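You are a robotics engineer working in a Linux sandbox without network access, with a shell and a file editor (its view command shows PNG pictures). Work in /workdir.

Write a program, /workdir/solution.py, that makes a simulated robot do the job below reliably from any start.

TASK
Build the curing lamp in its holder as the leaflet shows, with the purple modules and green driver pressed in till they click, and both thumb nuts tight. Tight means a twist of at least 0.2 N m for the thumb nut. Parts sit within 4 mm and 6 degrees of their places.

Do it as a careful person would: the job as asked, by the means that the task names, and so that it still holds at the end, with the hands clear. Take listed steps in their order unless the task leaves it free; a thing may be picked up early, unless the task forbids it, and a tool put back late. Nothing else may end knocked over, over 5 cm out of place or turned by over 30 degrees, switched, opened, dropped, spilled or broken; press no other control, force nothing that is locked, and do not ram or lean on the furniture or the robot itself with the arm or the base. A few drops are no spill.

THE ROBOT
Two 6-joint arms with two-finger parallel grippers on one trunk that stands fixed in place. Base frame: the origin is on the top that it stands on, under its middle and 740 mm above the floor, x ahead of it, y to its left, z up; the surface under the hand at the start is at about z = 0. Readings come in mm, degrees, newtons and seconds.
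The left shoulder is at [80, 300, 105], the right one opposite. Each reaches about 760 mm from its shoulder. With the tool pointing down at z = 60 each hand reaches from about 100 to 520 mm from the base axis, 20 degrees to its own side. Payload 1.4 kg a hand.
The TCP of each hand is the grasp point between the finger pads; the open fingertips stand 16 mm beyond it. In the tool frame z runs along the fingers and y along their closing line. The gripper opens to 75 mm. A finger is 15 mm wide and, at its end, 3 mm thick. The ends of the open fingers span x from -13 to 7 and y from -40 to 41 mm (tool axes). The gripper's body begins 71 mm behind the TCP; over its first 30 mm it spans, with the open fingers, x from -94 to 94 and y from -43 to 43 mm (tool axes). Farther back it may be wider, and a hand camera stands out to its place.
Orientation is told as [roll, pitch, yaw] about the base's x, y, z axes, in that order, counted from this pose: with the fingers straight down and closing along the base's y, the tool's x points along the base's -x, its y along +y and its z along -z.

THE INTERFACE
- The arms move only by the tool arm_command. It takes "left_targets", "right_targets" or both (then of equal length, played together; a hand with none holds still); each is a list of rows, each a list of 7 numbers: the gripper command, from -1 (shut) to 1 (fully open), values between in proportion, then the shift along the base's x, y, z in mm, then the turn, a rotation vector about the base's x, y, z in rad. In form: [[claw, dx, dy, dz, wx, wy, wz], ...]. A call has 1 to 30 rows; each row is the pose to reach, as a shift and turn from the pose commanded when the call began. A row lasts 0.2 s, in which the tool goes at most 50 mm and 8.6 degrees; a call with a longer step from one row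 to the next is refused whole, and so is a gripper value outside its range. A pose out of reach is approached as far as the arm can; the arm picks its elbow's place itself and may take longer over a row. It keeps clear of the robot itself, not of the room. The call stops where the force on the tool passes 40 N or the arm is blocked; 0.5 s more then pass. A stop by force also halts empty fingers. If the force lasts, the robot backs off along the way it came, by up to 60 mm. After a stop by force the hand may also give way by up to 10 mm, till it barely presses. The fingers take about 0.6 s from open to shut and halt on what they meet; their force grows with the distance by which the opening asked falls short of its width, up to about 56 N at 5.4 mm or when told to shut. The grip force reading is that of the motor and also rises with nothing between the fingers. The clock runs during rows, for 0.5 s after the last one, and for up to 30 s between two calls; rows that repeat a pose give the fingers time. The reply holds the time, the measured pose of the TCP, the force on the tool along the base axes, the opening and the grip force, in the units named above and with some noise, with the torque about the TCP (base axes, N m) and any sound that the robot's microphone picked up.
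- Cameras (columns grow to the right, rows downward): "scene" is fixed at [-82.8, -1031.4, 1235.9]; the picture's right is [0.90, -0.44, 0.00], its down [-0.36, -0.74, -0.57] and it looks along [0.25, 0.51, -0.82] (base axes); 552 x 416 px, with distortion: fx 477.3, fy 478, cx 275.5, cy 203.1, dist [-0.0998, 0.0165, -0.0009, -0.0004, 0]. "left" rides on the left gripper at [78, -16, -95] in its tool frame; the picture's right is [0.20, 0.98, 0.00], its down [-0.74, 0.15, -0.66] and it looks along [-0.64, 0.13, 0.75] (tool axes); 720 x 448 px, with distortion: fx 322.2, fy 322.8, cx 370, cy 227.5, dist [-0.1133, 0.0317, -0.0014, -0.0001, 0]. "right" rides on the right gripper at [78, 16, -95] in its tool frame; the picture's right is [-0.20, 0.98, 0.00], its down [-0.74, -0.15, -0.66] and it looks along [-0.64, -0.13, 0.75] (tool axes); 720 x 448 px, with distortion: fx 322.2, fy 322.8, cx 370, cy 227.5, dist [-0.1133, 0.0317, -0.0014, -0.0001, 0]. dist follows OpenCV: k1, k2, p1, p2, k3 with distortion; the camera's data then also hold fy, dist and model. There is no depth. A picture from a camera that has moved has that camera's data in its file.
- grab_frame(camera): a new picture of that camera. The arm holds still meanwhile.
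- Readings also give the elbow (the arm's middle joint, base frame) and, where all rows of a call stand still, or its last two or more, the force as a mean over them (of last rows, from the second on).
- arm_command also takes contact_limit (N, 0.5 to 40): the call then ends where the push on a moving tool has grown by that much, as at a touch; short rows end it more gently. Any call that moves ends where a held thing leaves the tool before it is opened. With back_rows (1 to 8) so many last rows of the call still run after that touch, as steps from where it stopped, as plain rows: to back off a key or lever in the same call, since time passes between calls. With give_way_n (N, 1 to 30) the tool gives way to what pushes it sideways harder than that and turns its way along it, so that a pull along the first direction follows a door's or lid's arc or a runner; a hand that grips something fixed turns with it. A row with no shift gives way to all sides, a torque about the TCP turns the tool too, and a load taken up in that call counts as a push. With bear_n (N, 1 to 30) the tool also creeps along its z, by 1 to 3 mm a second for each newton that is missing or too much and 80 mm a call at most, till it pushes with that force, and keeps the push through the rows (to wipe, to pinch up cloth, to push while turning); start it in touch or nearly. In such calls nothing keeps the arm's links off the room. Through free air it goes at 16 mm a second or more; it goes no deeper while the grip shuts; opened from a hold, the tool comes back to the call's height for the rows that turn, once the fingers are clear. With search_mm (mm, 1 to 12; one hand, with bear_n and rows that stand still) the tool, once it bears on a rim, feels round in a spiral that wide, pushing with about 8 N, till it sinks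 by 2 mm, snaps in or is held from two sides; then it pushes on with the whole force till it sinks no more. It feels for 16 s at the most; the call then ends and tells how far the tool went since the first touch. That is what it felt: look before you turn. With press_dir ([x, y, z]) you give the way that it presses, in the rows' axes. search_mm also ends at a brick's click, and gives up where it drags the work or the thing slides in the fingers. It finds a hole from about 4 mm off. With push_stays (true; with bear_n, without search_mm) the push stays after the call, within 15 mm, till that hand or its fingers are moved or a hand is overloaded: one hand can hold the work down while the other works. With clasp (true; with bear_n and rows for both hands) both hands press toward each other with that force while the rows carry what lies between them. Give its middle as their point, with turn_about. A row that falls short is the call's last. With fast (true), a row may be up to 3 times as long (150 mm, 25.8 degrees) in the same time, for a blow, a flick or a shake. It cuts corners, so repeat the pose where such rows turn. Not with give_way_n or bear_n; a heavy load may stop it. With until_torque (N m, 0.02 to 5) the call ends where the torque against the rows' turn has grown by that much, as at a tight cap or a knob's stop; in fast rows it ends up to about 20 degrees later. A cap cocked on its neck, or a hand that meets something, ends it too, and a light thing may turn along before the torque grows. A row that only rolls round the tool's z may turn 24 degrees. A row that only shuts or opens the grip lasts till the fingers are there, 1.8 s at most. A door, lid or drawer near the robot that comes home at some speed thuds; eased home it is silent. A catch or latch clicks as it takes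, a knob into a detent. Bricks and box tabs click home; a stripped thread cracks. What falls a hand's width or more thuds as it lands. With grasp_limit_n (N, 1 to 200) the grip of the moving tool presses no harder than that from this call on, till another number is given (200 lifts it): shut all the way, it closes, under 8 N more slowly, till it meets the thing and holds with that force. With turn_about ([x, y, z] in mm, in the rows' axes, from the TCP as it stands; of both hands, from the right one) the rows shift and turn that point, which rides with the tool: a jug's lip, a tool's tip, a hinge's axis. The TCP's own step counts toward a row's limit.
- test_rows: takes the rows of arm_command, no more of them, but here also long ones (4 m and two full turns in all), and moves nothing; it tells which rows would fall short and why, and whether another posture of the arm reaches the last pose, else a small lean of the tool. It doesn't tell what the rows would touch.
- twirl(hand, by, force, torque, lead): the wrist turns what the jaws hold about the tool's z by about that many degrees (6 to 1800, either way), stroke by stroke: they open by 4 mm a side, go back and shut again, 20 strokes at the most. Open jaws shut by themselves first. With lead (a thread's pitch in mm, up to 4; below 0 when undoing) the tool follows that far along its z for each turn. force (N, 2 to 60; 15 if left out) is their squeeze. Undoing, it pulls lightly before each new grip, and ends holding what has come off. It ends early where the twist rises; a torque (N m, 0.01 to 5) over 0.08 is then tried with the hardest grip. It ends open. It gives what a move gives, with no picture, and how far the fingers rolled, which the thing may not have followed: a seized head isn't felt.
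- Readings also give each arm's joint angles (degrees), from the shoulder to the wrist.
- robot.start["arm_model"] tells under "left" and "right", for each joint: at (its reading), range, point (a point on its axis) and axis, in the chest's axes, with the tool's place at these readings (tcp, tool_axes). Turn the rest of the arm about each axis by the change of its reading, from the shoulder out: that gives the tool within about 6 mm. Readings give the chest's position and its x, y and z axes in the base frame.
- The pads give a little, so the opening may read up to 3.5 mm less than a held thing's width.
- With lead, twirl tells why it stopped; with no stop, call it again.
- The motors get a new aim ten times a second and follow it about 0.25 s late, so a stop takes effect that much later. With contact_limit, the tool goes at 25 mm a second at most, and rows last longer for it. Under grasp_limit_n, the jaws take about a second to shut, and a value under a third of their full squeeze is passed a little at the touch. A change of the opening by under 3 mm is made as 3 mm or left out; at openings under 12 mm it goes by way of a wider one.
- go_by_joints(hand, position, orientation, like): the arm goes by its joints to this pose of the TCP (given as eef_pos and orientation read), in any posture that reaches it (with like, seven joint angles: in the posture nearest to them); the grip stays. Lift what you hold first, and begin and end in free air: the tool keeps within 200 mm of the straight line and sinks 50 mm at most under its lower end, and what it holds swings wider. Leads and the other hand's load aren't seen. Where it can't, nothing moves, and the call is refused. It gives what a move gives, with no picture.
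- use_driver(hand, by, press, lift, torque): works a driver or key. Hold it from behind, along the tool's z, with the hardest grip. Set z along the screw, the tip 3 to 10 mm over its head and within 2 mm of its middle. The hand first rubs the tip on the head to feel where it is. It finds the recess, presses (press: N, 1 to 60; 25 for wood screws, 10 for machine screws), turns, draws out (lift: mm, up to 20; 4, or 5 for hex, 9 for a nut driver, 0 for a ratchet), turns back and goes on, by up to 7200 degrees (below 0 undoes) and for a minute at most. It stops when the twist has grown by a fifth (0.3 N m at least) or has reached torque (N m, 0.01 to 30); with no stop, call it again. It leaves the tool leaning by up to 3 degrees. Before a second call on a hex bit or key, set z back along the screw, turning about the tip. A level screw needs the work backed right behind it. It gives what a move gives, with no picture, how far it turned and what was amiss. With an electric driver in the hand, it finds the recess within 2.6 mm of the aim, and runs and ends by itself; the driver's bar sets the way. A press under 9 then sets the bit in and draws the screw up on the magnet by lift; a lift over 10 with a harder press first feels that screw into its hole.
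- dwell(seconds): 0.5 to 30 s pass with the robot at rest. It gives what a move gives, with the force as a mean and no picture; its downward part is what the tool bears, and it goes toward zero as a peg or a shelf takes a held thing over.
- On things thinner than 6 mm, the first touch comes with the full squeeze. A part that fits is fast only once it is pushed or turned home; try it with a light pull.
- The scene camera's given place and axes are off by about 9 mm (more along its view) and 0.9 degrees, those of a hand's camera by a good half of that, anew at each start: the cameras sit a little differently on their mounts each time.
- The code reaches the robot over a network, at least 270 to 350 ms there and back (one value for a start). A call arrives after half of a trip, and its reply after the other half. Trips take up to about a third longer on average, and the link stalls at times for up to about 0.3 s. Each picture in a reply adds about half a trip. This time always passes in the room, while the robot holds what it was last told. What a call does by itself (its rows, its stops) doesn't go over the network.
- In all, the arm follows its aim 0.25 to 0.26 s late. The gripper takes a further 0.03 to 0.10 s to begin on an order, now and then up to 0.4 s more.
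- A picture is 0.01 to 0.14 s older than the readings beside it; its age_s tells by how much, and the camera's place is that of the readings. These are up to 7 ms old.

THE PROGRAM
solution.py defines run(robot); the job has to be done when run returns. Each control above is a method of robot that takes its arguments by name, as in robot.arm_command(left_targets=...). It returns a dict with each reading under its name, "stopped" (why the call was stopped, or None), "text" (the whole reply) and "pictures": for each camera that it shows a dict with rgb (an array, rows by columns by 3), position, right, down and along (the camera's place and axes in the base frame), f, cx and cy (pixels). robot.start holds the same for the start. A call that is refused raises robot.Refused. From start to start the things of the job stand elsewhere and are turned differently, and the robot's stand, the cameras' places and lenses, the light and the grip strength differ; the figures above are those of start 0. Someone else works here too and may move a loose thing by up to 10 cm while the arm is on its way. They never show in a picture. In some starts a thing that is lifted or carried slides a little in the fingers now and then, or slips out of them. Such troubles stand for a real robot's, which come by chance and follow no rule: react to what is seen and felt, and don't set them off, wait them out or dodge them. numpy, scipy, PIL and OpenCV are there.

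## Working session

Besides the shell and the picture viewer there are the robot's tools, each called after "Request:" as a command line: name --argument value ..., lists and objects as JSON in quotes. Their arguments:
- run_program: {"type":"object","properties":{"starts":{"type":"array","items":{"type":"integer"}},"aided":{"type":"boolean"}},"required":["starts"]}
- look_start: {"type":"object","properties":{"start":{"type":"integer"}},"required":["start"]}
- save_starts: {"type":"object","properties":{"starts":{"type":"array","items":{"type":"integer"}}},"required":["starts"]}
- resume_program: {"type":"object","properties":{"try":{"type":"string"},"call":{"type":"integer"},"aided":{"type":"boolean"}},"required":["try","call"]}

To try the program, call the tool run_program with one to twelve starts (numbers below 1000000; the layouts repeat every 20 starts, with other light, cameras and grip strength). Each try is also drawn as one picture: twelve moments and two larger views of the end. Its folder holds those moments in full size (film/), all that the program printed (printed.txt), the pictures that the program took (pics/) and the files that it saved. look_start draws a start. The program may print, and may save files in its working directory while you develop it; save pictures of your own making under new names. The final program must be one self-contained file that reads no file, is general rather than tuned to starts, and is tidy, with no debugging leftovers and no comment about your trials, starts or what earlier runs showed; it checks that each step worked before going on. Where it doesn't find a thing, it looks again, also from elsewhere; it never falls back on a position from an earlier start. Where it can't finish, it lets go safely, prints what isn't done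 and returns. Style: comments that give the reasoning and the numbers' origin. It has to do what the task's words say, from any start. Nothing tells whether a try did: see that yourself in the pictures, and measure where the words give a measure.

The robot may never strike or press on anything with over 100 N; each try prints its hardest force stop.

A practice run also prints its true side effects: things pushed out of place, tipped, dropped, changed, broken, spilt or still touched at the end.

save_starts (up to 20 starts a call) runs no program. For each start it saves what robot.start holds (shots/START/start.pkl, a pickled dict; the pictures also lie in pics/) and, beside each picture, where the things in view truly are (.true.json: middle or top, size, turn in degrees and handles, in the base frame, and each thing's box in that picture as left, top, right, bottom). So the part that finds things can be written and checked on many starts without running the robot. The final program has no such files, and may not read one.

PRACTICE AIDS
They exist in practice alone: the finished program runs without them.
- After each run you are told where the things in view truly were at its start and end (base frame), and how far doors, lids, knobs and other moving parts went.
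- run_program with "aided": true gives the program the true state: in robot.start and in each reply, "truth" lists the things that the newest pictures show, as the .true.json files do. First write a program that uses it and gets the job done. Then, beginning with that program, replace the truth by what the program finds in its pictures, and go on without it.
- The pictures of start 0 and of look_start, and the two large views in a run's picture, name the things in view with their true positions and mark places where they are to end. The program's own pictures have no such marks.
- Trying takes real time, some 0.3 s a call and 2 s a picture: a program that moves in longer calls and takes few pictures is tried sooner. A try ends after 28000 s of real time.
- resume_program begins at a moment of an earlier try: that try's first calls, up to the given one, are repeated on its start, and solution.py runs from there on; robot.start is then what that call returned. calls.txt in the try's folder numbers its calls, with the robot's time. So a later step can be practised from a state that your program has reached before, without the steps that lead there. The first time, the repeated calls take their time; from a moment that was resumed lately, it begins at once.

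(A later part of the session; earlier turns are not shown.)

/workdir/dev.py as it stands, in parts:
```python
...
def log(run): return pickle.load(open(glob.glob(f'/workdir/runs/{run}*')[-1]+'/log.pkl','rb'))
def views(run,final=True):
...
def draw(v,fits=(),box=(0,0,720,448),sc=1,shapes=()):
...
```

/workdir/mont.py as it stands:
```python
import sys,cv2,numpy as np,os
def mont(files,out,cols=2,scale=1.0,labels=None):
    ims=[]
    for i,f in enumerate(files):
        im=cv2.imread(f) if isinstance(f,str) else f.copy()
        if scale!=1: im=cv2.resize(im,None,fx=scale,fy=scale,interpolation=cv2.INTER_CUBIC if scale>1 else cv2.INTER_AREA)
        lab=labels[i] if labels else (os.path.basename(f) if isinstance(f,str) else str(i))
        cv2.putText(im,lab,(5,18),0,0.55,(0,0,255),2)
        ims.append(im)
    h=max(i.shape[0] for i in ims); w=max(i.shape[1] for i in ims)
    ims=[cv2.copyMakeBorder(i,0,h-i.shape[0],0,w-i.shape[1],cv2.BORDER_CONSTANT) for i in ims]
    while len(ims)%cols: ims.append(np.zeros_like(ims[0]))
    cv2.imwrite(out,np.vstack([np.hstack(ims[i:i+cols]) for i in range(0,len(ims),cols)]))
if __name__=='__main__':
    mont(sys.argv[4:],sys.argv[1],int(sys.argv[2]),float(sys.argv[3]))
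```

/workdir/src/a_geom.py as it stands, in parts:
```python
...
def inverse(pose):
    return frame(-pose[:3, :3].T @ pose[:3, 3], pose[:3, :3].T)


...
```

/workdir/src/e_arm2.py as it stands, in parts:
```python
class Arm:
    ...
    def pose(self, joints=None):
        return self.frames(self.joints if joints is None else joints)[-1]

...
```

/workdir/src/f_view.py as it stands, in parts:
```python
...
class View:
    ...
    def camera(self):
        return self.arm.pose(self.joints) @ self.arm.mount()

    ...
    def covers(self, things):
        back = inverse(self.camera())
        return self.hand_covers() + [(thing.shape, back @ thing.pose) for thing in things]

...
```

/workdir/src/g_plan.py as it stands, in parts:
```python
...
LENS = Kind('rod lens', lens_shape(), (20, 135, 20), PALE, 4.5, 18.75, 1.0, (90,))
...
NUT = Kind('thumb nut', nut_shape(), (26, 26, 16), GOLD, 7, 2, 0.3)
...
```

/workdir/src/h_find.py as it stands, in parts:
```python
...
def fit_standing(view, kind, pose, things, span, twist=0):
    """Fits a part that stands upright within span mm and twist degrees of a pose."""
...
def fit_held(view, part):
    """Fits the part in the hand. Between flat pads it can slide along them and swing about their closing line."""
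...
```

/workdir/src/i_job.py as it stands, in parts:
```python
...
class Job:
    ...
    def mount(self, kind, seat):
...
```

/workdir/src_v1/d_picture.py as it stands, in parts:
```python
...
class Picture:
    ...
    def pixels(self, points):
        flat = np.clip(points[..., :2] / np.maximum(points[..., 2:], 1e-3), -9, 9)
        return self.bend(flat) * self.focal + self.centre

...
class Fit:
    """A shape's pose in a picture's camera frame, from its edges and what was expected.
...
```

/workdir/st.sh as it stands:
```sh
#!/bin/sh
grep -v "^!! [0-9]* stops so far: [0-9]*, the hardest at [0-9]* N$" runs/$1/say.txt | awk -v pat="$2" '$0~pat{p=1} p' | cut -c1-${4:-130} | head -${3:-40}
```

Request:
run_program --starts '[41,45,46,49,50,51,54,55,56,59,60,63]' --aided true

```text
start 41: the program ran to its end; ended at 1079 s after 426 calls; force stops 0; side effects: none; picture: runs/028_start41/film.png
truly, at the start (base frame, mm): reflector middle [244.0, 84.0, 18.0], turned -60.0 degrees; reflector middle [279.0, 24.0, 18.0], turned -60.0 degrees; reflector middle [314.0, -37.0, 18.0], turned -60.0 degrees; lamp housing middle [343.0, 61.0, 32.0], turned -60.0 degrees; rod lens middle [279.0, -649.0, 22.0], turned -2.0 degrees; glare hood middle [350.0, -652.0, 16.0], turned -93.0 degrees; light module middle [186.0, 51.0, 11.0], turned -60.0 degrees; light module middle [221.0, -10.0, 11.0], turned -60.0 degrees; light module middle [256.0, -71.0, 11.0], turned -60.0 degrees; thumb nut middle [209.0, -650.0, 12.0], turned -93.0 degrees; thumb nut middle [206.0, -720.0, 12.0], turned -93.0 degrees; driver block middle [218.0, -571.0, 22.0], turned -93.0 degrees; finned lamp base middle [310.0, -300.0, 60.0], turned -90.0 degrees; leaflet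 middle [604.0, -257.0, 133.0], turned -89.0 degrees; kitting tray middle [286.0, 28.0, 7.0], turned -60.0 degrees; lens cradle middle [279.0, -649.0, 12.0], turned -93.0 degrees
truly, at the end (base frame, mm): reflector middle [311.0, -274.0, 65.0], turned -150.0 degrees; reflector middle [311.0, -315.0, 65.0], turned -15.0 degrees; reflector middle [311.0, -234.0, 65.0], turned -135.0 degrees; lamp housing middle [311.0, -274.0, 74.0], turned -90.0 degrees; rod lens middle [312.0, -275.0, 92.0], turned 0.0 degrees; glare hood middle [311.0, -275.0, 96.0], turned 90.0 degrees; light module middle [311.0, -314.0, 53.0], turned -91.0 degrees; light module middle [311.0, -274.0, 53.0], turned -76.0 degrees; light module middle [311.0, -234.0, 53.0], turned -90.0 degrees; thumb nut middle [310.0, -352.0, 116.0], turned 38.0 degrees; thumb nut middle [311.0, -196.0, 116.0], turned 10.0 degrees; driver block middle [310.0, -399.0, 64.0], turned -90.0 degrees; lens cradle middle [279.0, -649.0, 12.0], turned -93.0 degrees; kitting tray middle [284.0, -649.0, 7.0], turned -93.0 degrees; finned lamp base middle [311.0, -299.0, 60.0], turned -90.0 degrees
left 0 call 425 t 1071.5 cpu 309

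start 45: the program ran to its end; ended at 1181 s after 461 calls; force stops 0; side effects: none; picture: runs/028_start45/film.png
truly, at the start (base frame, mm): reflector middle [349.0, 441.0, 18.0], turned -93.0 degrees; reflector middle [346.0, 371.0, 18.0], turned -93.0 degrees; reflector middle [343.0, 302.0, 18.0], turned -93.0 degrees; lamp housing middle [420.0, 368.0, 32.0], turned -93.0 degrees; rod lens middle [287.0, -325.0, 22.0], turned -18.0 degrees; glare hood middle [354.0, -347.0, 16.0], turned -108.0 degrees; light module middle [282.0, 445.0, 11.0], turned -93.0 degrees; light module middle [279.0, 375.0, 11.0], turned -93.0 degrees; light module middle [276.0, 305.0, 11.0], turned -93.0 degrees; thumb nut middle [218.0, -308.0, 12.0], turned -108.0 degrees; thumb nut middle [197.0, -375.0, 12.0], turned -108.0 degrees; driver block middle [248.0, -234.0, 22.0], turned -108.0 degrees; kitting tray middle [354.0, 371.0, 7.0], turned -93.0 degrees; lens cradle middle [287.0, -325.0, 12.0], turned -108.0 degrees; kitting tray middle [291.0, -326.0, 7.0], turned -108.0 degrees; leaflet middle [600.0, -140.0, 133.0], turned -78.0 degrees
truly, at the end (base frame, mm): lamp housing middle [311.0, 25.0, 74.0], turned 90.0 degrees; rod lens middle [311.0, 25.0, 92.0], turned -3.0 degrees; glare hood middle [311.0, 25.0, 95.0], turned -90.0 degrees; thumb nut middle [310.0, -52.0, 115.0], turned -94.0 degrees; thumb nut middle [311.0, 104.0, 115.0], turned -57.0 degrees; driver block middle [310.0, -99.0, 64.0], turned -90.0 degrees; lens cradle middle [286.0, -325.0, 12.0], turned -108.0 degrees; kitting tray middle [291.0, -326.0, 7.0], turned -108.0 degrees; kitting tray middle [354.0, 371.0, 7.0], turned -93.0 degrees
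left 0 call 460 t 1177.5 cpu 323

start 46: the program ran to its end; ended at 1173 s after 456 calls; force stops 0; side effects: none; picture: runs/028_start46/film.png
truly, at the start (base frame, mm): reflector middle [257.0, 104.0, 18.0], turned -69.0 degrees; reflector middle [282.0, 39.0, 18.0], turned -69.0 degrees; reflector middle [307.0, -27.0, 18.0], turned -69.0 degrees; lamp housing middle [351.0, 65.0, 32.0], turned -69.0 degrees; rod lens middle [271.0, -613.0, 22.0], turned -1.0 degrees; glare hood middle [342.0, -615.0, 16.0], turned -91.0 degrees; light module middle [195.0, 80.0, 11.0], turned -69.0 degrees; light module middle [219.0, 15.0, 11.0], turned -69.0 degrees; light module middle [244.0, -51.0, 11.0], turned -69.0 degrees; thumb nut middle [201.0, -617.0, 12.0], turned -91.0 degrees; thumb nut middle [199.0, -687.0, 12.0], turned -91.0 degrees; driver block middle [207.0, -537.0, 22.0], turned -91.0 degrees; finned lamp base middle [310.0, -300.0, 60.0], turned -90.0 degrees; leaflet middle [642.0, -352.0, 133.0], turned -90.0 degrees; kitting tray middle [290.0, 41.0, 7.0], turned -69.0 degrees; lens cradle middle [271.0, -613.0, 12.0], turned -91.0 degrees
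truly, at the end (base frame, mm): reflector middle [312.0, -274.0, 65.0], turned -158.0 degrees; reflector middle [312.0, -314.0, 65.0], turned -39.0 degrees; reflector middle [311.0, -234.0, 65.0], turned -128.0 degrees; lamp housing middle [311.0, -274.0, 74.0], turned -90.0 degrees; rod lens middle [312.0, -275.0, 92.0], turned 180.0 degrees; glare hood middle [311.0, -275.0, 95.0], turned 90.0 degrees; light module middle [311.0, -274.0, 53.0], turned -68.0 degrees; light module middle [311.0, -314.0, 53.0], turned -82.0 degrees; light module middle [311.0, -234.0, 53.0], turned -83.0 degrees; thumb nut middle [311.0, -196.0, 115.0], turned -80.0 degrees; thumb nut middle [311.0, -352.0, 115.0], turned -102.0 degrees; driver block middle [311.0, -399.0, 64.0], turned -90.0 degrees; lens cradle middle [271.0, -613.0, 12.0], turned -91.0 degrees; kitting tray middle [276.0, -613.0, 7.0], turned -91.0 degrees; finned lamp base middle [311.0, -299.0, 60.0], turned -90.0 degrees
left 0 call 455 t 1165.3 cpu 306

start 49: the program ran to its end; ended at 1110 s after 444 calls; force stops 0; side effects: none; picture: runs/028_start49/film.png
truly, at the start (base frame, mm): reflector middle [252.0, 121.0, 18.0], turned -103.0 degrees; reflector middle [235.0, 53.0, 18.0], turned -103.0 degrees; reflector middle [219.0, -16.0, 18.0], turned -103.0 degrees; lamp housing middle [308.0, 36.0, 32.0], turned -103.0 degrees; rod lens middle [280.0, -674.0, 22.0], turned 32.0 degrees; light module middle [186.0, 136.0, 11.0], turned -103.0 degrees; light module middle [170.0, 68.0, 11.0], turned -103.0 degrees; light module middle [154.0, 0.0, 11.0], turned -103.0 degrees; thumb nut middle [223.0, -715.0, 12.0], turned -58.0 degrees; thumb nut middle [260.0, -775.0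, 12.0], turned -58.0 degrees; driver block middle [185.0, -645.0, 22.0], turned -58.0 degrees; finned lamp base middle [310.0, -300.0, 60.0], turned -90.0 degrees; leaflet middle [550.0, -192.0, 133.0], turned -90.0 degrees; kitting tray middle [243.0, 51.0, 7.0], turned -103.0 degrees; kitting tray middle [284.0, -672.0, 7.0], turned -58.0 degrees; lens cradle middle [280.0, -674.0, 12.0], turned -58.0 degrees
truly, at the end (base frame, mm): reflector middle [312.0, -234.0, 65.0], turned -179.0 degrees; reflector middle [312.0, -314.0, 65.0], turned -14.0 degrees; reflector middle [312.0, -273.0, 65.0], turned -164.0 degrees; lamp housing middle [312.0, -274.0, 74.0], turned -90.0 degrees; rod lens middle [312.0, -275.0, 92.0], turned 0.0 degrees; glare hood middle [311.0, -275.0, 95.0], turned 90.0 degrees; light module middle [311.0, -234.0, 53.0], turned -178.0 degrees; light module middle [311.0, -314.0, 53.0], turned -103.0 degrees; light module middle [311.0, -274.0, 53.0], turned -88.0 degrees; thumb nut middle [311.0, -352.0, 115.0], turned -119.0 degrees; thumb nut middle [311.0, -196.0, 115.0], turned -25.0 degrees; driver block middle [311.0, -399.0, 64.0], turned -90.0 degrees; finned lamp base middle [311.0, -299.0, 60.0], turned -90.0 degrees; lens cradle middle [280.0, -674.0, 12.0], turned -58.0 degrees; kitting tray middle [284.0, -672.0, 7.0], turned -58.0 degrees
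left 0 call 443 t 1103.1 cpu 325

start 50: the program ran to its end; ended at 1144 s after 458 calls; force stops 0; side effects: none; picture: runs/028_start50/film.png
truly, at the start (base frame, mm): reflector middle [238.0, 72.0, 18.0], turned -81.0 degrees; reflector middle [248.0, 3.0, 18.0], turned -81.0 degrees; reflector middle [259.0, -66.0, 18.0], turned -81.0 degrees; lamp housing middle [321.0, 14.0, 32.0], turned -81.0 degrees; rod lens middle [308.0, -663.0, 22.0], turned 14.0 degrees; glare hood middle [377.0, -646.0, 16.0], turned -76.0 degrees; light module middle [171.0, 62.0, 11.0], turned -81.0 degrees; light module middle [182.0, -7.0, 11.0], turned -81.0 degrees; light module middle [192.0, -76.0, 11.0], turned -81.0 degrees; thumb nut middle [241.0, -684.0, 12.0], turned -76.0 degrees; thumb nut middle [257.0, -752.0, 12.0], turned -76.0 degrees; driver block middle [227.0, -605.0, 22.0], turned -76.0 degrees; finned lamp base middle [310.0, -300.0, 60.0], turned -90.0 degrees; leaflet middle [586.0, -238.0, 133.0], turned -93.0 degrees; kitting tray middle [256.0, 4.0, 7.0], turned -81.0 degrees; kitting tray middle [312.0, -661.0, 7.0], turned -76.0 degrees
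truly, at the end (base frame, mm): reflector middle [311.0, -314.0, 65.0], turned -157.0 degrees; reflector middle [311.0, -274.0, 65.0], turned -154.0 degrees; reflector middle [311.0, -234.0, 65.0], turned -142.0 degrees; lamp housing middle [311.0, -275.0, 74.0], turned -90.0 degrees; rod lens middle [312.0, -275.0, 92.0], turned -180.0 degrees; glare hood middle [312.0, -275.0, 95.0], turned 90.0 degrees; light module middle [311.0, -314.0, 53.0], turned -97.0 degrees; light module middle [311.0, -274.0, 53.0], turned -97.0 degrees; light module middle [311.0, -234.0, 53.0], turned -49.0 degrees; thumb nut middle [311.0, -352.0, 115.0], turned -56.0 degrees; thumb nut middle [311.0, -196.0, 115.0], turned -136.0 degrees; driver block middle [311.0, -399.0, 64.0], turned -90.0 degrees; finned lamp base middle [311.0, -299.0, 60.0], turned -90.0 degrees; lens cradle middle [307.0, -663.0, 12.0], turned -76.0 degrees; kitting tray middle [312.0, -661.0, 7.0], turned -76.0 degrees
left 0 call 457 t 1137.2 cpu 364

start 51: the program ran to its end; ended at 1099 s after 439 calls; force stops 0; side effects: none; picture: runs/028_start51/film.png
truly, at the start (base frame, mm): reflector middle [242.0, 71.0, 18.0], turned -65.0 degrees; reflector middle [272.0, 8.0, 18.0], turned -65.0 degrees; lamp housing middle [339.0, 39.0, 32.0], turned -65.0 degrees; rod lens middle [368.0, -641.0, 22.0], turned 1.0 degrees; glare hood middle [439.0, -640.0, 16.0], turned -89.0 degrees; light module middle [181.0, 42.0, 11.0], turned -65.0 degrees; light module middle [211.0, -21.0, 11.0], turned -65.0 degrees; light module middle [241.0, -84.0, 11.0], turned -65.0 degrees; thumb nut middle [298.0, -648.0, 12.0], turned -89.0 degrees; thumb nut middle [300.0, -718.0, 12.0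], turned -89.0 degrees; driver block middle [302.0, -567.0, 22.0], turned -89.0 degrees; finned lamp base middle [310.0, -300.0, 60.0], turned -90.0 degrees; leaflet middle [646.0, -242.0, 133.0], turned -93.0 degrees; kitting tray middle [279.0, 11.0, 7.0], turned -65.0 degrees; lens cradle middle [368.0, -641.0, 12.0], turned -89.0 degrees; kitting tray middle [373.0, -641.0, 7.0], turned -89.0 degrees
truly, at the end (base frame, mm): reflector middle [311.0, -314.0, 65.0], turned -155.0 degrees; reflector middle [311.0, -274.0, 65.0], turned -112.0 degrees; reflector middle [312.0, -234.0, 65.0], turned -126.0 degrees; lamp housing middle [311.0, -274.0, 74.0], turned -90.0 degrees; rod lens middle [311.0, -274.0, 92.0], turned 0.0 degrees; glare hood middle [311.0, -274.0, 95.0], turned 90.0 degrees; light module middle [311.0, -314.0, 53.0], turned -96.0 degrees; light module middle [311.0, -274.0, 53.0], turned -96.0 degrees; light module middle [311.0, -234.0, 53.0], turned -96.0 degrees; thumb nut middle [311.0, -352.0, 115.0], turned -70.0 degrees; driver block middle [311.0, -399.0, 64.0], turned -91.0 degrees; finned lamp base middle [311.0, -299.0, 60.0], turned -90.0 degrees; lens cradle middle [368.0, -641.0, 12.0], turned -89.0 degrees; kitting tray middle [373.0, -641.0, 7.0], turned -89.0 degrees
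left 0 call 437 t 1090.8 cpu 315

start 54: the program ran to its end; ended at 1164 s after 465 calls; force stops 0; side effects: none; picture: runs/028_start54/film.png
truly, at the start (base frame, mm): reflector middle [220.0, 76.0, 18.0], turned -65.0 degrees; reflector middle [250.0, 12.0, 18.0], turned -65.0 degrees; reflector middle [279.0, -51.0, 18.0], turned -65.0 degrees; lamp housing middle [317.0, 43.0, 32.0], turned -65.0 degrees; rod lens middle [332.0, -631.0, 22.0], turned 4.0 degrees; glare hood middle [403.0, -626.0, 16.0], turned -86.0 degrees; light module middle [160.0, 48.0, 11.0], turned -65.0 degrees; light module middle [189.0, -16.0, 11.0], turned -65.0 degrees; light module middle [218.0, -79.0, 11.0], turned -65.0 degrees; thumb nut middle [263.0, -641.0, 12.0], turned -86.0 degrees; thumb nut middle [267.0, -710.0, 12.0], turned -86.0 degrees; driver block middle [263.0, -560.0, 22.0], turned -86.0 degrees; finned lamp base middle [310.0, -300.0, 60.0], turned -90.0 degrees; leaflet middle [596.0, -251.0, 133.0], turned -87.0 degrees; kitting tray middle [257.0, 16.0, 7.0], turned -65.0 degrees; lens cradle middle [332.0, -631.0, 12.0], turned -86.0 degrees
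truly, at the end (base frame, mm): reflector middle [312.0, -315.0, 65.0], turned -155.0 degrees; reflector middle [311.0, -275.0, 65.0], turned -20.0 degrees; lamp housing middle [312.0, -275.0, 74.0], turned -90.0 degrees; rod lens middle [312.0, -277.0, 92.0], turned 180.0 degrees; glare hood middle [312.0, -276.0, 95.0], turned 90.0 degrees; light module middle [311.0, -275.0, 53.0], turned -27.0 degrees; light module middle [311.0, -315.0, 53.0], turned -111.0 degrees; light module middle [311.0, -235.0, 53.0], turned 114.0 degrees; thumb nut middle [311.0, -353.0, 115.0], turned 135.0 degrees; thumb nut middle [311.0, -197.0, 115.0], turned -85.0 degrees; driver block middle [311.0, -400.0, 64.0], turned -90.0 degrees; lens cradle middle [332.0, -631.0, 12.0], turned -86.0 degrees; kitting tray middle [337.0, -631.0, 7.0], turned -86.0 degrees; finned lamp base middle [311.0, -300.0, 60.0], turned -90.0 degrees
left 0 call 464 t 1157.0 cpu 331

start 55: the program ran to its end; ended at 1148 s after 451 calls; force stops 0; side effects: none; picture: runs/028_start55/film.png
truly, at the start (base frame, mm): reflector middle [236.0, 122.0, 18.0], turned -104.0 degrees; reflector middle [219.0, 54.0, 18.0], turned -104.0 degrees; reflector middle [202.0, -13.0, 18.0], turned -104.0 degrees; lamp housing middle [291.0, 37.0, 32.0], turned -104.0 degrees; rod lens middle [313.0, -638.0, 22.0], turned -7.0 degrees; glare hood middle [383.0, -647.0, 16.0], turned -97.0 degrees; light module middle [171.0, 139.0, 11.0], turned -104.0 degrees; light module middle [154.0, 71.0, 11.0], turned -104.0 degrees; light module middle [137.0, 3.0, 11.0], turned -104.0 degrees; thumb nut middle [243.0, -635.0, 12.0], turned -97.0 degrees; thumb nut middle [234.0, -704.0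, 12.0], turned -97.0 degrees; driver block middle [258.0, -556.0, 22.0], turned -97.0 degrees; finned lamp base middle [310.0, -300.0, 60.0], turned -90.0 degrees; leaflet middle [601.0, -212.0, 133.0], turned -98.0 degrees; kitting tray middle [227.0, 53.0, 7.0], turned -104.0 degrees; lens cradle middle [313.0, -638.0, 12.0], turned -97.0 degrees
truly, at the end (base frame, mm): reflector middle [311.0, -234.0, 65.0], turned -88.0 degrees; reflector middle [310.0, -314.0, 65.0], turned 168.0 degrees; reflector middle [311.0, -274.0, 65.0], turned -163.0 degrees; lamp housing middle [310.0, -275.0, 74.0], turned -90.0 degrees; glare hood middle [311.0, -275.0, 95.0], turned 90.0 degrees; light module middle [311.0, -235.0, 53.0], turned -168.0 degrees; light module middle [310.0, -315.0, 53.0], turned -103.0 degrees; light module middle [310.0, -275.0, 53.0], turned -149.0 degrees; thumb nut middle [310.0, -353.0, 115.0], turned -85.0 degrees; thumb nut middle [311.0, -197.0, 115.0], turned -80.0 degrees; driver block middle [310.0, -400.0, 64.0], turned -90.0 degrees; lens cradle middle [313.0, -638.0, 12.0], turned -97.0 degrees; kitting tray middle [318.0, -639.0, 7.0], turned -97.0 degrees; finned lamp base middle [310.0, -300.0, 60.0], turned -90.0 degrees
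left 0 call 450 t 1141.0 cpu 337

start 56: the program ran to its end; ended at 1102 s after 435 calls; force stops 0; side effects: none; picture: runs/028_start56/film.png
truly, at the start (base frame, mm): reflector middle [293.0, 119.0, 18.0], turned -113.0 degrees; reflector middle [265.0, 54.0, 18.0], turned -113.0 degrees; lamp housing middle [333.0, 25.0, 32.0], turned -113.0 degrees; rod lens middle [333.0, -662.0, 22.0], turned -7.0 degrees; glare hood middle [403.0, -671.0, 16.0], turned -97.0 degrees; light module middle [231.0, 145.0, 11.0], turned -113.0 degrees; light module middle [203.0, 81.0, 11.0], turned -113.0 degrees; light module middle [176.0, 16.0, 11.0], turned -113.0 degrees; thumb nut middle [262.0, -659.0, 12.0], turned -97.0 degrees; thumb nut middle [254.0, -728.0, 12.0], turned -97.0 degrees; driver block middle [277.0, -580.0, 22.0], turned -97.0 degrees; finned lamp base middle [310.0, -300.0, 60.0], turned -90.0 degrees; leaflet middle [586.0, -245.0, 133.0], turned -81.0 degrees; kitting tray middle [272.0, 51.0, 7.0], turned -113.0 degrees; lens cradle middle [333.0, -662.0, 12.0], turned -97.0 degrees; kitting tray middle [338.0, -663.0, 7.0], turned -97.0 degrees
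truly, at the end (base frame, mm): reflector middle [311.0, -235.0, 65.0], turned 169.0 degrees; reflector middle [311.0, -315.0, 65.0], turned 171.0 degrees; reflector middle [311.0, -275.0, 65.0], turned -176.0 degrees; lamp housing middle [312.0, -276.0, 74.0], turned -90.0 degrees; rod lens middle [312.0, -278.0, 92.0], turned 0.0 degrees; glare hood middle [312.0, -276.0, 95.0], turned 90.0 degrees; light module middle [311.0, -235.0, 53.0], turned -144.0 degrees; light module middle [311.0, -315.0, 53.0], turned -115.0 degrees; light module middle [311.0, -275.0, 53.0], turned -100.0 degrees; thumb nut middle [311.0, -197.0, 115.0], turned -88.0 degrees; driver block middle [311.0, -400.0, 64.0], turned -90.0 degrees; finned lamp base middle [311.0, -300.0, 60.0], turned -90.0 degrees; lens cradle middle [333.0, -662.0, 12.0], turned -97.0 degrees; kitting tray middle [338.0, -663.0, 7.0], turned -97.0 degrees
left 0 call 434 t 1095.1 cpu 318

start 59: the program ran to its end; ended at 1156 s after 464 calls; force stops 0; side effects: none; picture: runs/028_start59/film.png
truly, at the start (base frame, mm): reflector middle [270.0, 130.0, 18.0], turned -74.0 degrees; reflector middle [290.0, 63.0, 18.0], turned -74.0 degrees; reflector middle [309.0, -4.0, 18.0], turned -74.0 degrees; lamp housing middle [361.0, 84.0, 32.0], turned -74.0 degrees; rod lens middle [238.0, -635.0, 22.0], turned -30.0 degrees; glare hood middle [299.0, -671.0, 16.0], turned -120.0 degrees; light module middle [205.0, 111.0, 11.0], turned -74.0 degrees; light module middle [225.0, 44.0, 11.0], turned -74.0 degrees; light module middle [245.0, -23.0, 11.0], turned -74.0 degrees; thumb nut middle [175.0, -605.0, 12.0], turned -120.0 degrees; thumb nut middle [140.0, -666.0, 12.0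], turned -120.0 degrees; driver block middle [219.0, -538.0, 22.0], turned -120.0 degrees; finned lamp base middle [310.0, -300.0, 60.0], turned -90.0 degrees; leaflet middle [604.0, -292.0, 133.0], turned -98.0 degrees; kitting tray middle [297.0, 65.0, 7.0], turned -74.0 degrees; lens cradle middle [238.0, -635.0, 12.0], turned -120.0 degrees
truly, at the end (base frame, mm): reflector middle [311.0, -234.0, 65.0], turned -148.0 degrees; reflector middle [311.0, -315.0, 65.0], turned -12.0 degrees; reflector middle [311.0, -274.0, 65.0], turned -149.0 degrees; lamp housing middle [311.0, -276.0, 74.0], turned -90.0 degrees; rod lens middle [311.0, -275.0, 92.0], turned 0.0 degrees; glare hood middle [311.0, -275.0, 95.0], turned 90.0 degrees; light module middle [311.0, -235.0, 53.0], turned -133.0 degrees; light module middle [311.0, -315.0, 53.0], turned -88.0 degrees; light module middle [311.0, -275.0, 53.0], turned -73.0 degrees; thumb nut middle [311.0, -197.0, 115.0], turned 145.0 degrees; thumb nut middle [310.0, -353.0, 115.0], turned -89.0 degrees; driver block middle [310.0, -400.0, 64.0], turned -91.0 degrees; lens cradle middle [238.0, -635.0, 12.0], turned -120.0 degrees; kitting tray middle [242.0, -638.0, 7.0], turned -120.0 degrees; finned lamp base middle [311.0, -300.0, 60.0], turned -90.0 degrees
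left 0 call 463 t 1148.7 cpu 340

start 60: the program ran to its end; ended at 1157 s after 448 calls; force stops 0; side effects: none; picture: runs/028_start60/film.png
truly, at the start (base frame, mm): reflector middle [297.0, 132.0, 18.0], turned -109.0 degrees; reflector middle [275.0, 66.0, 18.0], turned -109.0 degrees; reflector middle [252.0, -1.0, 18.0], turned -109.0 degrees; lamp housing middle [345.0, 42.0, 32.0], turned -109.0 degrees; rod lens middle [322.0, -670.0, 22.0], turned 1.0 degrees; glare hood middle [393.0, -669.0, 16.0], turned -89.0 degrees; light module middle [234.0, 154.0, 11.0], turned -109.0 degrees; light module middle [211.0, 87.0, 11.0], turned -109.0 degrees; light module middle [189.0, 21.0, 11.0], turned -109.0 degrees; thumb nut middle [252.0, -677.0, 12.0], turned -89.0 degrees; thumb nut middle [254.0, -747.0, 12.0], turned -89.0 degrees; driver block middle [255.0, -597.0, 22.0], turned -89.0 degrees; finned lamp base middle [310.0, -300.0, 60.0], turned -90.0 degrees; leaflet middle [618.0, -400.0, 133.0], turned -76.0 degrees; kitting tray middle [282.0, 63.0, 7.0], turned -109.0 degrees; lens cradle middle [322.0, -670.0, 12.0], turned -89.0 degrees
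truly, at the end (base frame, mm): reflector middle [312.0, -234.0, 65.0], turned 161.0 degrees; reflector middle [312.0, -314.0, 65.0], turned 175.0 degrees; reflector middle [312.0, -274.0, 65.0], turned -169.0 degrees; lamp housing middle [312.0, -274.0, 74.0], turned -90.0 degrees; rod lens middle [312.0, -276.0, 92.0], turned 0.0 degrees; glare hood middle [311.0, -275.0, 95.0], turned 90.0 degrees; light module middle [311.0, -234.0, 53.0], turned 161.0 degrees; light module middle [311.0, -314.0, 53.0], turned -109.0 degrees; light module middle [311.0, -274.0, 53.0], turned -95.0 degrees; thumb nut middle [311.0, -352.0, 115.0], turned -75.0 degrees; driver block middle [311.0, -399.0, 64.0], turned -90.0 degrees; finned lamp base middle [311.0, -299.0, 60.0], turned -90.0 degrees; lens cradle middle [322.0, -670.0, 12.0], turned -89.0 degrees; kitting tray middle [327.0, -670.0, 7.0], turned -89.0 degrees; leaflet middle [618.0, -400.0, 133.0], turned -76.0 degrees
left 0 call 447 t 1150.1 cpu 310

start 63: the program ran to its end; ended at 1255 s after 475 calls; force stops 0; side effects: none; picture: runs/028_start63/film.png
truly, at the start (base frame, mm): reflector middle [266.0, 125.0, 18.0], turned -71.0 degrees; reflector middle [288.0, 58.0, 18.0], turned -71.0 degrees; reflector middle [310.0, -8.0, 18.0], turned -71.0 degrees; lamp housing middle [358.0, 82.0, 32.0], turned -71.0 degrees; rod lens middle [272.0, -625.0, 22.0], turned -23.0 degrees; glare hood middle [337.0, -653.0, 16.0], turned -113.0 degrees; light module middle [202.0, 104.0, 11.0], turned -71.0 degrees; light module middle [225.0, 37.0, 11.0], turned -71.0 degrees; light module middle [247.0, -29.0, 11.0], turned -71.0 degrees; thumb nut middle [205.0, -602.0, 12.0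], turned -113.0 degrees; thumb nut middle [178.0, -667.0, 12.0], turned -113.0 degrees; driver block middle [241.0, -531.0, 22.0], turned -113.0 degrees; finned lamp base middle [310.0, -300.0, 60.0], turned -90.0 degrees; leaflet middle [615.0, -311.0, 133.0], turned -79.0 degrees; kitting tray middle [296.0, 61.0, 7.0], turned -71.0 degrees; lens cradle middle [272.0, -625.0, 12.0], turned -113.0 degrees
truly, at the end (base frame, mm): lamp housing middle [311.0, -275.0, 74.0], turned -90.0 degrees; rod lens middle [311.0, -277.0, 92.0], turned 0.0 degrees; glare hood middle [312.0, -276.0, 95.0], turned 90.0 degrees; thumb nut middle [311.0, -197.0, 115.0], turned 155.0 degrees; thumb nut middle [311.0, -353.0, 115.0], turned 129.0 degrees; driver block middle [311.0, -400.0, 64.0], turned -91.0 degrees; lens cradle middle [271.0, -625.0, 12.0], turned -114.0 degrees; kitting tray middle [276.0, -627.0, 7.0], turned -113.0 degrees; finned lamp base middle [311.0, -300.0, 60.0], turned -90.0 degrees
left 0 call 474 t 1248.0 cpu 387
```

```bash
cd /workdir; for r in runs/028*; do echo "${r:9} $(grep -cE '^SEARCH' $r/say.txt) S | $(grep -E '^(NOT|AGAIN|PUT|LOST|SNAG|BAD|REPLAN|NO WAY|SURVEY|OFFSET|REFUSED)' $r/say.txt | cut -c1-40 | tr '\n' ';')"; done; cat > t22.py <<'EOF'
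from dev import *
for run in sorted(glob.glob('runs/028*')):
    L=log(run[5:]);o=[]
    for l in L:
        if l[0]=='pic' and l[5] and (l[2]=='after' and l[3]['done']>=7):
            T={k['name']:k for k in l[5]}
            o.append(' '.join(f"{n[-4:]}{T[n]['centre'][1]:.0f}" for n in('finned lamp base','lamp housing','rod lens') if n in T and T[n]['centre'][2]>50)+(f" y{T['rod lens']['yaw']:.0f}" if l[3]['done']>7 and 'rod lens' in T else ''))
    print(run[-2:],' | '.join(o[:3]))
EOF
python t22.py; ./st.sh 028_start56 "^== rod" 48 110 | grep -v "^refit\|^aligned\|^lamp"
```

```text
start41 2 S | OFFSET [-1.6 -3.1  2.2] [-0.2 -0.3 -0.2 ;SURVEY rod lens call 225 t 601.2 cpu 281;
start45 0 S | 
start46 1 S | SURVEY rod lens call 242 t 656.3 cpu 279;
start49 1 S | SURVEY driver call 98 t 270.2 cpu 197;OFFSET [ 0.8 -3.1  4.9] [-0.2 -0.6 -0.5 ;
start50 0 S | NOT THERE ('TRUE', [184.0, 22.0, 11.0], ;LOST 0.0 [333.5 -60.1 139. ] ('TRUE', [3;
start51 1 S | OFFSET [ 5.5 -3.3 -2. ] [ 0.2  0.1  0.2 ;SNAG ('TRUE', [434.0, -636.0, 17.0], -89;
start54 2 S | NOT THERE ('TRUE', [181.0, 27.0, 11.0], ;
start55 2 S | NOT THERE ('TRUE', [157.0, 39.0, 11.0], ;SURVEY rod lens call 235 t 635.6 cpu 309;
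start56 0 S | OFFSET [-1.2  2.1 -9.4] [-0.  -1.8  5.7 ;
start59 0 S | SURVEY driver call 96 t 259.4 cpu 199;OFFSET [ 0.5 -1.1 -5.3] [-0.2 -0.   1.3 ;SURVEY rod lens call 221 t 593.0 cpu 303;NOT THERE ('TRUE', [142.0, -676.0, 12.0];NOT THERE ('TRUE', [310.0, -353.0, 115.0;NO WAY thumb nut [('thumb nut', array([ ;SURVEY thumb nut call 383 t 970.0 cpu 33;
start60 2 S | SURVEY driver call 99 t 279.6 cpu 190;OFFSET [ 7.3 -1.2  2.2] [ 0.1 -0.1 -0.3 ;NOT THERE ('TRUE', [254.0, -747.0, 12.0];NOT THERE ('TRUE', [254.0, -747.0, 12.0];
start63 1 S | SURVEY rod lens call 233 t 648.8 cpu 300;
41 base-300 sing-275 | base-300 sing-276 lens-277 y0 | base-300 sing-275 lens-277 y-179
45 base1 sing25 | base1 sing25 lens24 y-1 | base1 sing25 lens24 y-1
46 base-299 sing-274 | base-299 sing-275 lens-276 y180 | base-300 sing-275 lens-276 y-179
49 base-300 sing-274 | base-300 sing-274 lens-275 y-176 | base-300 sing-275 lens-276 y-179
50 base-300 sing-274 | base-300 sing-276 lens-276 y-179 | base-300 sing-276 lens-276 y-179
51 base-300 sing-275 | base-300 sing-276 lens-276 y-179 | base-300 sing-275 lens-276 y0
54 base-299 sing-273 | base-299 sing-275 lens-276 y-180 | base-299 sing-274 lens-276 y-180
55 base-300 sing-274 | base-300 sing-276 lens-276 y-180 | base-300 sing-275 lens-275 y-179
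56 base-300 sing-274 | base-300 sing-276 lens-277 y-180 | base-300 sing-276 lens-277 y-179
59 base-300 sing-274 | base-300 sing-276 lens-276 y-180 | base-300 sing-276 lens-276 y-179
60 base-299 sing-274 | base-299 sing-275 lens-277 y-180 | base-300 sing-275 lens-277 y0
63 base-300 sing-275 | base-300 sing-276 lens-277 y-180 | base-300 sing-275 lens-277 y-180
== rod lens right lean 0 cost 12.2 [ 317.5 -671.1   11.2] known 5 call 221 t 598.4 cpu 293
at grasp [ 1.1 -0.2  0.9  0.1  0.2  0. ]
grip 19.0 50.3
in hand 0.91 95 [-2.5  0.1  1.5  0.   0.9 -0.1] tip 5.3
in hand 0.88 91 [-2.5  0.1  1.   0.   1.5  0.2] tip 4.7
hook in -1 [ 0.6  3.6 18.2]
hook at wall [ 0.9 -1.1 18.2] [2.1 3.1 0.1]
hook level [ 0.2 -1.3 12.3] [ 0.3  0.1 -0.1]
sink 6.3 [-1.2  0.8  2.9] [-0.1 -0.6  0.8]
sink -1 [-0.4 -1.3 -0.3] [0.1 2.3 6.5]
seated 0.82 113 [-0.3 -1.7 -0.  -0.3 -0.  -0.2] ('TRUE', [311.0, -277.0, 92.0], -180.0, 90, 82.0)
== hood right lean 12 cost 12.7 [ 387.7 -679.7    4.8] known 4 call 255 t 683.8 cpu 302
OFFSET [-1.2  2.1 -9.4] [-0.  -1.8  5.7 -3.1 -0.1 -0.2] [ 2.  -2.5  0.5]
at grasp [ 1.2 -0.4  1.2  0.   0.2 -0.2]
grip 49.6 49.9
in hand 0.88 217 [ 0.9  0.  -0.4 -0.1 -0.7 -0.1] tip 7.3
in hand 0.89 221 [ 0.9  0.  -0.3  0.2 -0.7 -0.2] tip 7.4
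sink 15.5 [-1.7 -0.2 11.2] [-2.3 -0.3 -1.1]
sink 5.2 [-1.4  0.2  0.6] [-0.9  0.6 -1.9]
sink -1 [-0.2  0.4 -0.8] [-1.5 -0.1  2.5]
seated 0.89 221 [-0.4  0.7 -0.7 -0.1  0.8 -0.2] ('TRUE', [311.0, -276.0, 95.0], 90.0, 0, 83.0)
== thumb nut right lean 0 cost 8.3 [ 245.2 -668.5    5. ] known 3 call 282 t 748.8 cpu 311
at grasp [-0.2  0.3 -0.4  0.1 -0.3  0.2]
grip 25.1 50.1
in hand 0.82 32 [ 0.1  0.   0.1  0.  -0.1  0. ] tip 7.3
in hand 0.87 34 [ 0.1  0.   0.1  0.  -0.1  0. ] tip 7.3
```

```bash
cd /workdir && for r in 41 49 51 56 59 60; do echo "## $r"; grep -B3 -A3 -E "^(OFFSET|NOT THERE|NO WAY)" runs/028_start$r/say.txt | cut -c1-170; done | head -100
```

```text
## 41
in hand 0.72 127 [-0.2 -0.2 -2.8 -0.3  0.8 -0.4] tip 11.1
lamp 0.92 72 [ 0.3 -1.3  0.1  0.1  0.   0.2]
aligned [ 87.4 -58.9  90.6]
OFFSET [-1.6 -3.1  2.2] [-0.2 -0.3 -0.2  0.7  0.6 -0.2] [ 0.4 -0.5  0.8]
in hand 0.91 161 [-1.2 -0.   0.3  0.2 -0.7 -0.2] tip 14.2
lamp 0.98 40 [ 0.4 -0.   0.   0.   0.  -0. ]
aligned [-2.  -1.7 69.5]
## 49
in hand 0.88 92 [-6.  -0.7  1.7 -0.2  2.6  0.4] tip 7.0
lamp 0.81 176 [ 0.   0.8 -0.3  0.1  0.  -0.3]
aligned [ 90.3 -58.4  38.8]
OFFSET [ 0.8 -3.1  4.9] [-0.2 -0.6 -0.5  0.3  0.8 -0.1] [-0.4 -0.7  3.6]
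in hand 0.93 101 [ 2.5 -0.  -2.1 -0.   4.8 -0.1] tip 4.8
lamp 0.76 81 [1.1 0.  0.2 0.  0.  0.1]
aligned [ -0.5 -13.1  29. ]
## 51
seated 0.73 101 [-0.4 -0.6 -0.  -0.  -0.   0.2] ('TRUE', [310.0, -276.0, 92.0], -179.0, 90, 82.0)
== hood right lean 12 cost 12.4 [ 424.2 -645.6    4.5] known 5 call 256 t 673.0 cpu 292
refit 20 0.88 280 0.77 [ 0.5  2.4  3.2  0.5  0.3 -0.4] 7.7
OFFSET [ 5.5 -3.3 -2. ] [ 0.2  0.1  0.2 -1.6  0.1  0.2] [-2.9  2.7 -0.6]
refit 6 0.92 243 0.84 [-4.4  1.3 -0.5  0.5  0.6  0.1] 7.2
at grasp [-10.4   5.1 -17.6  -1.6  -2.    0.6]
SNAG ('TRUE', [434.0, -636.0, 17.0], -89.0, 1, 4.0)
## 56
seated 0.82 113 [-0.3 -1.7 -0.  -0.3 -0.  -0.2] ('TRUE', [311.0, -277.0, 92.0], -180.0, 90, 82.0)
== hood right lean 12 cost 12.7 [ 387.7 -679.7    4.8] known 4 call 255 t 683.8 cpu 302
refit 20 0.93 295 0.86 [-0.1  2.4  2.2  0.5  0.3 -0.3] 7.1
OFFSET [-1.2  2.1 -9.4] [-0.  -1.8  5.7 -3.1 -0.1 -0.2] [ 2.  -2.5  0.5]
refit 6 0.83 229 0.7 [-1.4 -1.3  0.1  0.7  0.3  0.2] 7.1
refit 3 0.9 254 0.85 [ 1.   0.9  0.   0.6  0.4 -0.2] 7.2
at grasp [ 1.2 -0.4  1.2  0.   0.2 -0.2]
## 59
seated 0.9 122 [-0.1  1.2  0.2  0.2  0.2  0. ] ('TRUE', [310.0, -234.0, 65.0], -148.0, 0, 51.0)
== housing right lean 12 cost 11.7 [354.6  86.9   5.7] known 6 call 193 t 527.3 cpu 287
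refit 20 0.82 261 0.75 [-0.6  0.   0.5  0.7 -0.1  0.1] 6.2
OFFSET [ 0.5 -1.1 -5.3] [-0.2 -0.   1.3 -0.7 -0.2 -0.2] [1.7 0.4 1. ]
refit 6 0.79 216 0.67 [-0.4  0.   0.6  0.6 -0.  -0.1] 6.8
refit 3 0.78 201 0.63 [ 0.6  0.6  0.3  1.  -0.2  0. ] 7.1
at grasp [-0.2 -0.2 -0.6  0.1  0.   0.2]
--
== thumb nut right lean 0 cost 8.7 [ 177.1 -607.9    5.5] known 3 call 367 t 937.8 cpu 332
refit 20 0.82 49 0.72 [-0.3  0.7  1.3 -0.  -0.  -0. ] 6.7
refit 6 0.05 3 0.12 [ 7.9  1.3 -0.1  0.  -0.  -0. ] 6.6
NOT THERE ('TRUE', [142.0, -676.0, 12.0], -120.0, 0, 4.0)
== thumb nut right lean 0 cost 14.6 [ 282.5 -130.     3.1] known 2 call 377 t 957.1 cpu 334
refit 20 0.33 20 0.19 [-22.4  -1.1   0.2  -0.   -0.   -0. ] 3.4
NOT THERE ('TRUE', [310.0, -353.0, 115.0], -89.0, 0, 107.0)
NO WAY thumb nut [('thumb nut', array([ 265. , -174. ,    3.4]))]
SURVEY thumb nut call 383 t 970.0 cpu 335
== thumb nut right lean 0 cost 8.4 [ 145.8 -680.8    4.4] known 1 call 387 t 979.2 cpu 337
refit 20 0.9 54 0.88 [-2.2  1.   3.3  0.  -0.1  0. ] 7.6
## 60
in hand 0.64 67 [-16.3   0.1   1.3   0.   -0.7   0. ] tip 3.8
lamp 0.62 82 [ 3.7 -2.2 -0.4  0.   0.2 -0.1]
aligned [ 85.3 -44.6  35.7]
OFFSET [ 7.3 -1.2  2.2] [ 0.1 -0.1 -0.3 -1.3  0.8 -0.1] [ 1.  -0.2  0.5]
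in hand 0.96 87 [-4.  -0.1  1.3 -0.   0.9  0.3] tip 4.9
lamp 0.39 33 [ 0.7 -0.  -0.1  0.   0.   0. ]
aligned [  8.1 -14.2  22.8]
--
tight 0.4 0.47 [-1.4 -1.9  0.2] -86.8
== thumb nut right lean 0 cost 9.3 [ 247.  -750.1    4.5] known 2 call 361 t 954.4 cpu 305
refit 20 0.5 30 0.13 [ 1.6 -0.7 -2.3  0.   0.   0. ] 2.2
NOT THERE ('TRUE', [254.0, -747.0, 12.0], -89.0, 0, 4.0)
== thumb nut right lean 0 cost 9.3 [ 247.2 -754.     3.8] known 2 call 367 t 967.6 cpu 306
refit 20 0.55 33 0.19 [ 2.5  2.9 -0.3  0.   0.   0. ] 3.4
NOT THERE ('TRUE', [254.0, -747.0, 12.0], -89.0, 0, 4.0)
== thumb nut right lean 0 cost 9.3 [ 247.  -753.4    4.2] known 2 call 373 t 982.6 cpu 307
refit 20 0.9 54 0.78 [-0.6  2.8  1.7  0.  -0.  -0. ] 5.9
refit 6 0.9 54 0.78 [ 1.3 -0.4  1.   0.  -0.   0. ] 6.8
```

```bash
cd /workdir && cat > t23.py <<'EOF'
from dev import *
ims=[]
for run,idx in (('028_start60',(0,1)),('028_start49',(0,1))):
    V=[v for v in views(run) if v.part is not None and v.part.kind is LENS]
    for i in idx:
        v=V[i];f=fit_held(v,v.part);P=inverse(v.arm.mount())@v.part.taken
        ims.append(draw(v,[f],(250,0,470,300),1.45,[(LENS.shape,P)]))
mont(ims,'v/a.png',4)
ims=[]
V=[v for v in views('028_start60') if v.tag=='hover' and v.kind is NUT][1:4]
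for v in V:
    P=min([p for n,p in v.d['loose'] if n=='thumb nut'],key=lambda p:np.linalg.norm((p-v.arm.pose(v.joints))[:2,3]))
    f=fit_standing(v,NUT,P,[v.lamp],20,6);g=Fit(v.picture,NUT.shape,inverse(v.camera())@P,(6,6,5,1,1,.01),v.covers([]),6);print(v.call,f.share,g.share)
    c=v.picture.pixels(f.pose[:3,3]).astype(int);box=(c[0]-40,c[1]-45,c[0]+40,c[1]+35)
    ims.append(np.vstack([draw(v,[],box,3),draw(v,[f],box,3)]))
L=log('028_start59');A=views('028_start59')
for l in L:
    if l[0]=='note' and l[2]=='find' and l[3]=='thumb nut' and l[4]>.6 and l[5]>.35 and l[6]>30 and l[7][1,3]>-400:
        print(l[1],l[4:7],l[7][:3,3],l[8]);v=[v for v in A if v.call==l[1]][0];P=inverse(v.camera())@l[7];c=v.picture.pixels(P[:3,3]).astype(int);x,y=max(c[0]-60,0),max(c[1]-60,0);box=(x,y,x+120,y+120)
        ims.append(np.vstack([draw(v,[],box,2),draw(v,[],box,2,[(NUT.shape,P)])]))
mont(ims[:6],'v/b.png',6)
for r,c in (('028_start51',0),('028_start60',0),('028_start56',0),('028_start59',0),('028_start41',0),('028_start49',0)):
    L=log(r)
    for i,l in enumerate(L):
        if l[0]=='note' and l[2]=='settle' and np.linalg.norm(l[5])>4:
            c=[k for k in L[:i] if k[0]=='call'][-1];side='right' if 'right_targets' in c[3] else 'left';print(r[-2:],l[1],l[5],c[4][side+'_joint angles'])
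EOF
python t23.py
```

```text
363 0.5 0.5
369 0.55 0.7
375 0.9 0.9
24 (0.6909090909090909, np.float64(0.4166666666666667), 38) [ 265.05 -174.01    3.42] 432.5546649161999
24 (0.6071428571428571, np.float64(0.4666666666666667), 34) [ 282.51 -129.98    3.13] 373.72126335849873
51 261 [ 5.47 -3.25 -2.03] [-43.2, 63.1, 0.0, 22.9, 80.8, 99.6, 47.7]
60 244 [ 7.26 -1.2   2.18] [7.4, -3.9, 0.0, 107.6, 73.7, 86.1, -79.4]
56 260 [-1.16  2.11 -9.38] [-49.8, 62.0, 0.0, 26.4, 81.8, 95.7, 47.2]
59 197 [ 0.49 -1.15 -5.28] [52.2, 55.2, 0.0, 32.0, 84.8, 79.0, -53.1]
41 212 [-1.56 -3.12  2.24] [15.0, -4.8, 0.0, 104.6, 78.4, 90.3, -72.6]
49 244 [ 0.82 -3.06  4.9 ] [7.8, -5.1, 0.0, 107.3, 76.0, 81.4, -81.4]
```

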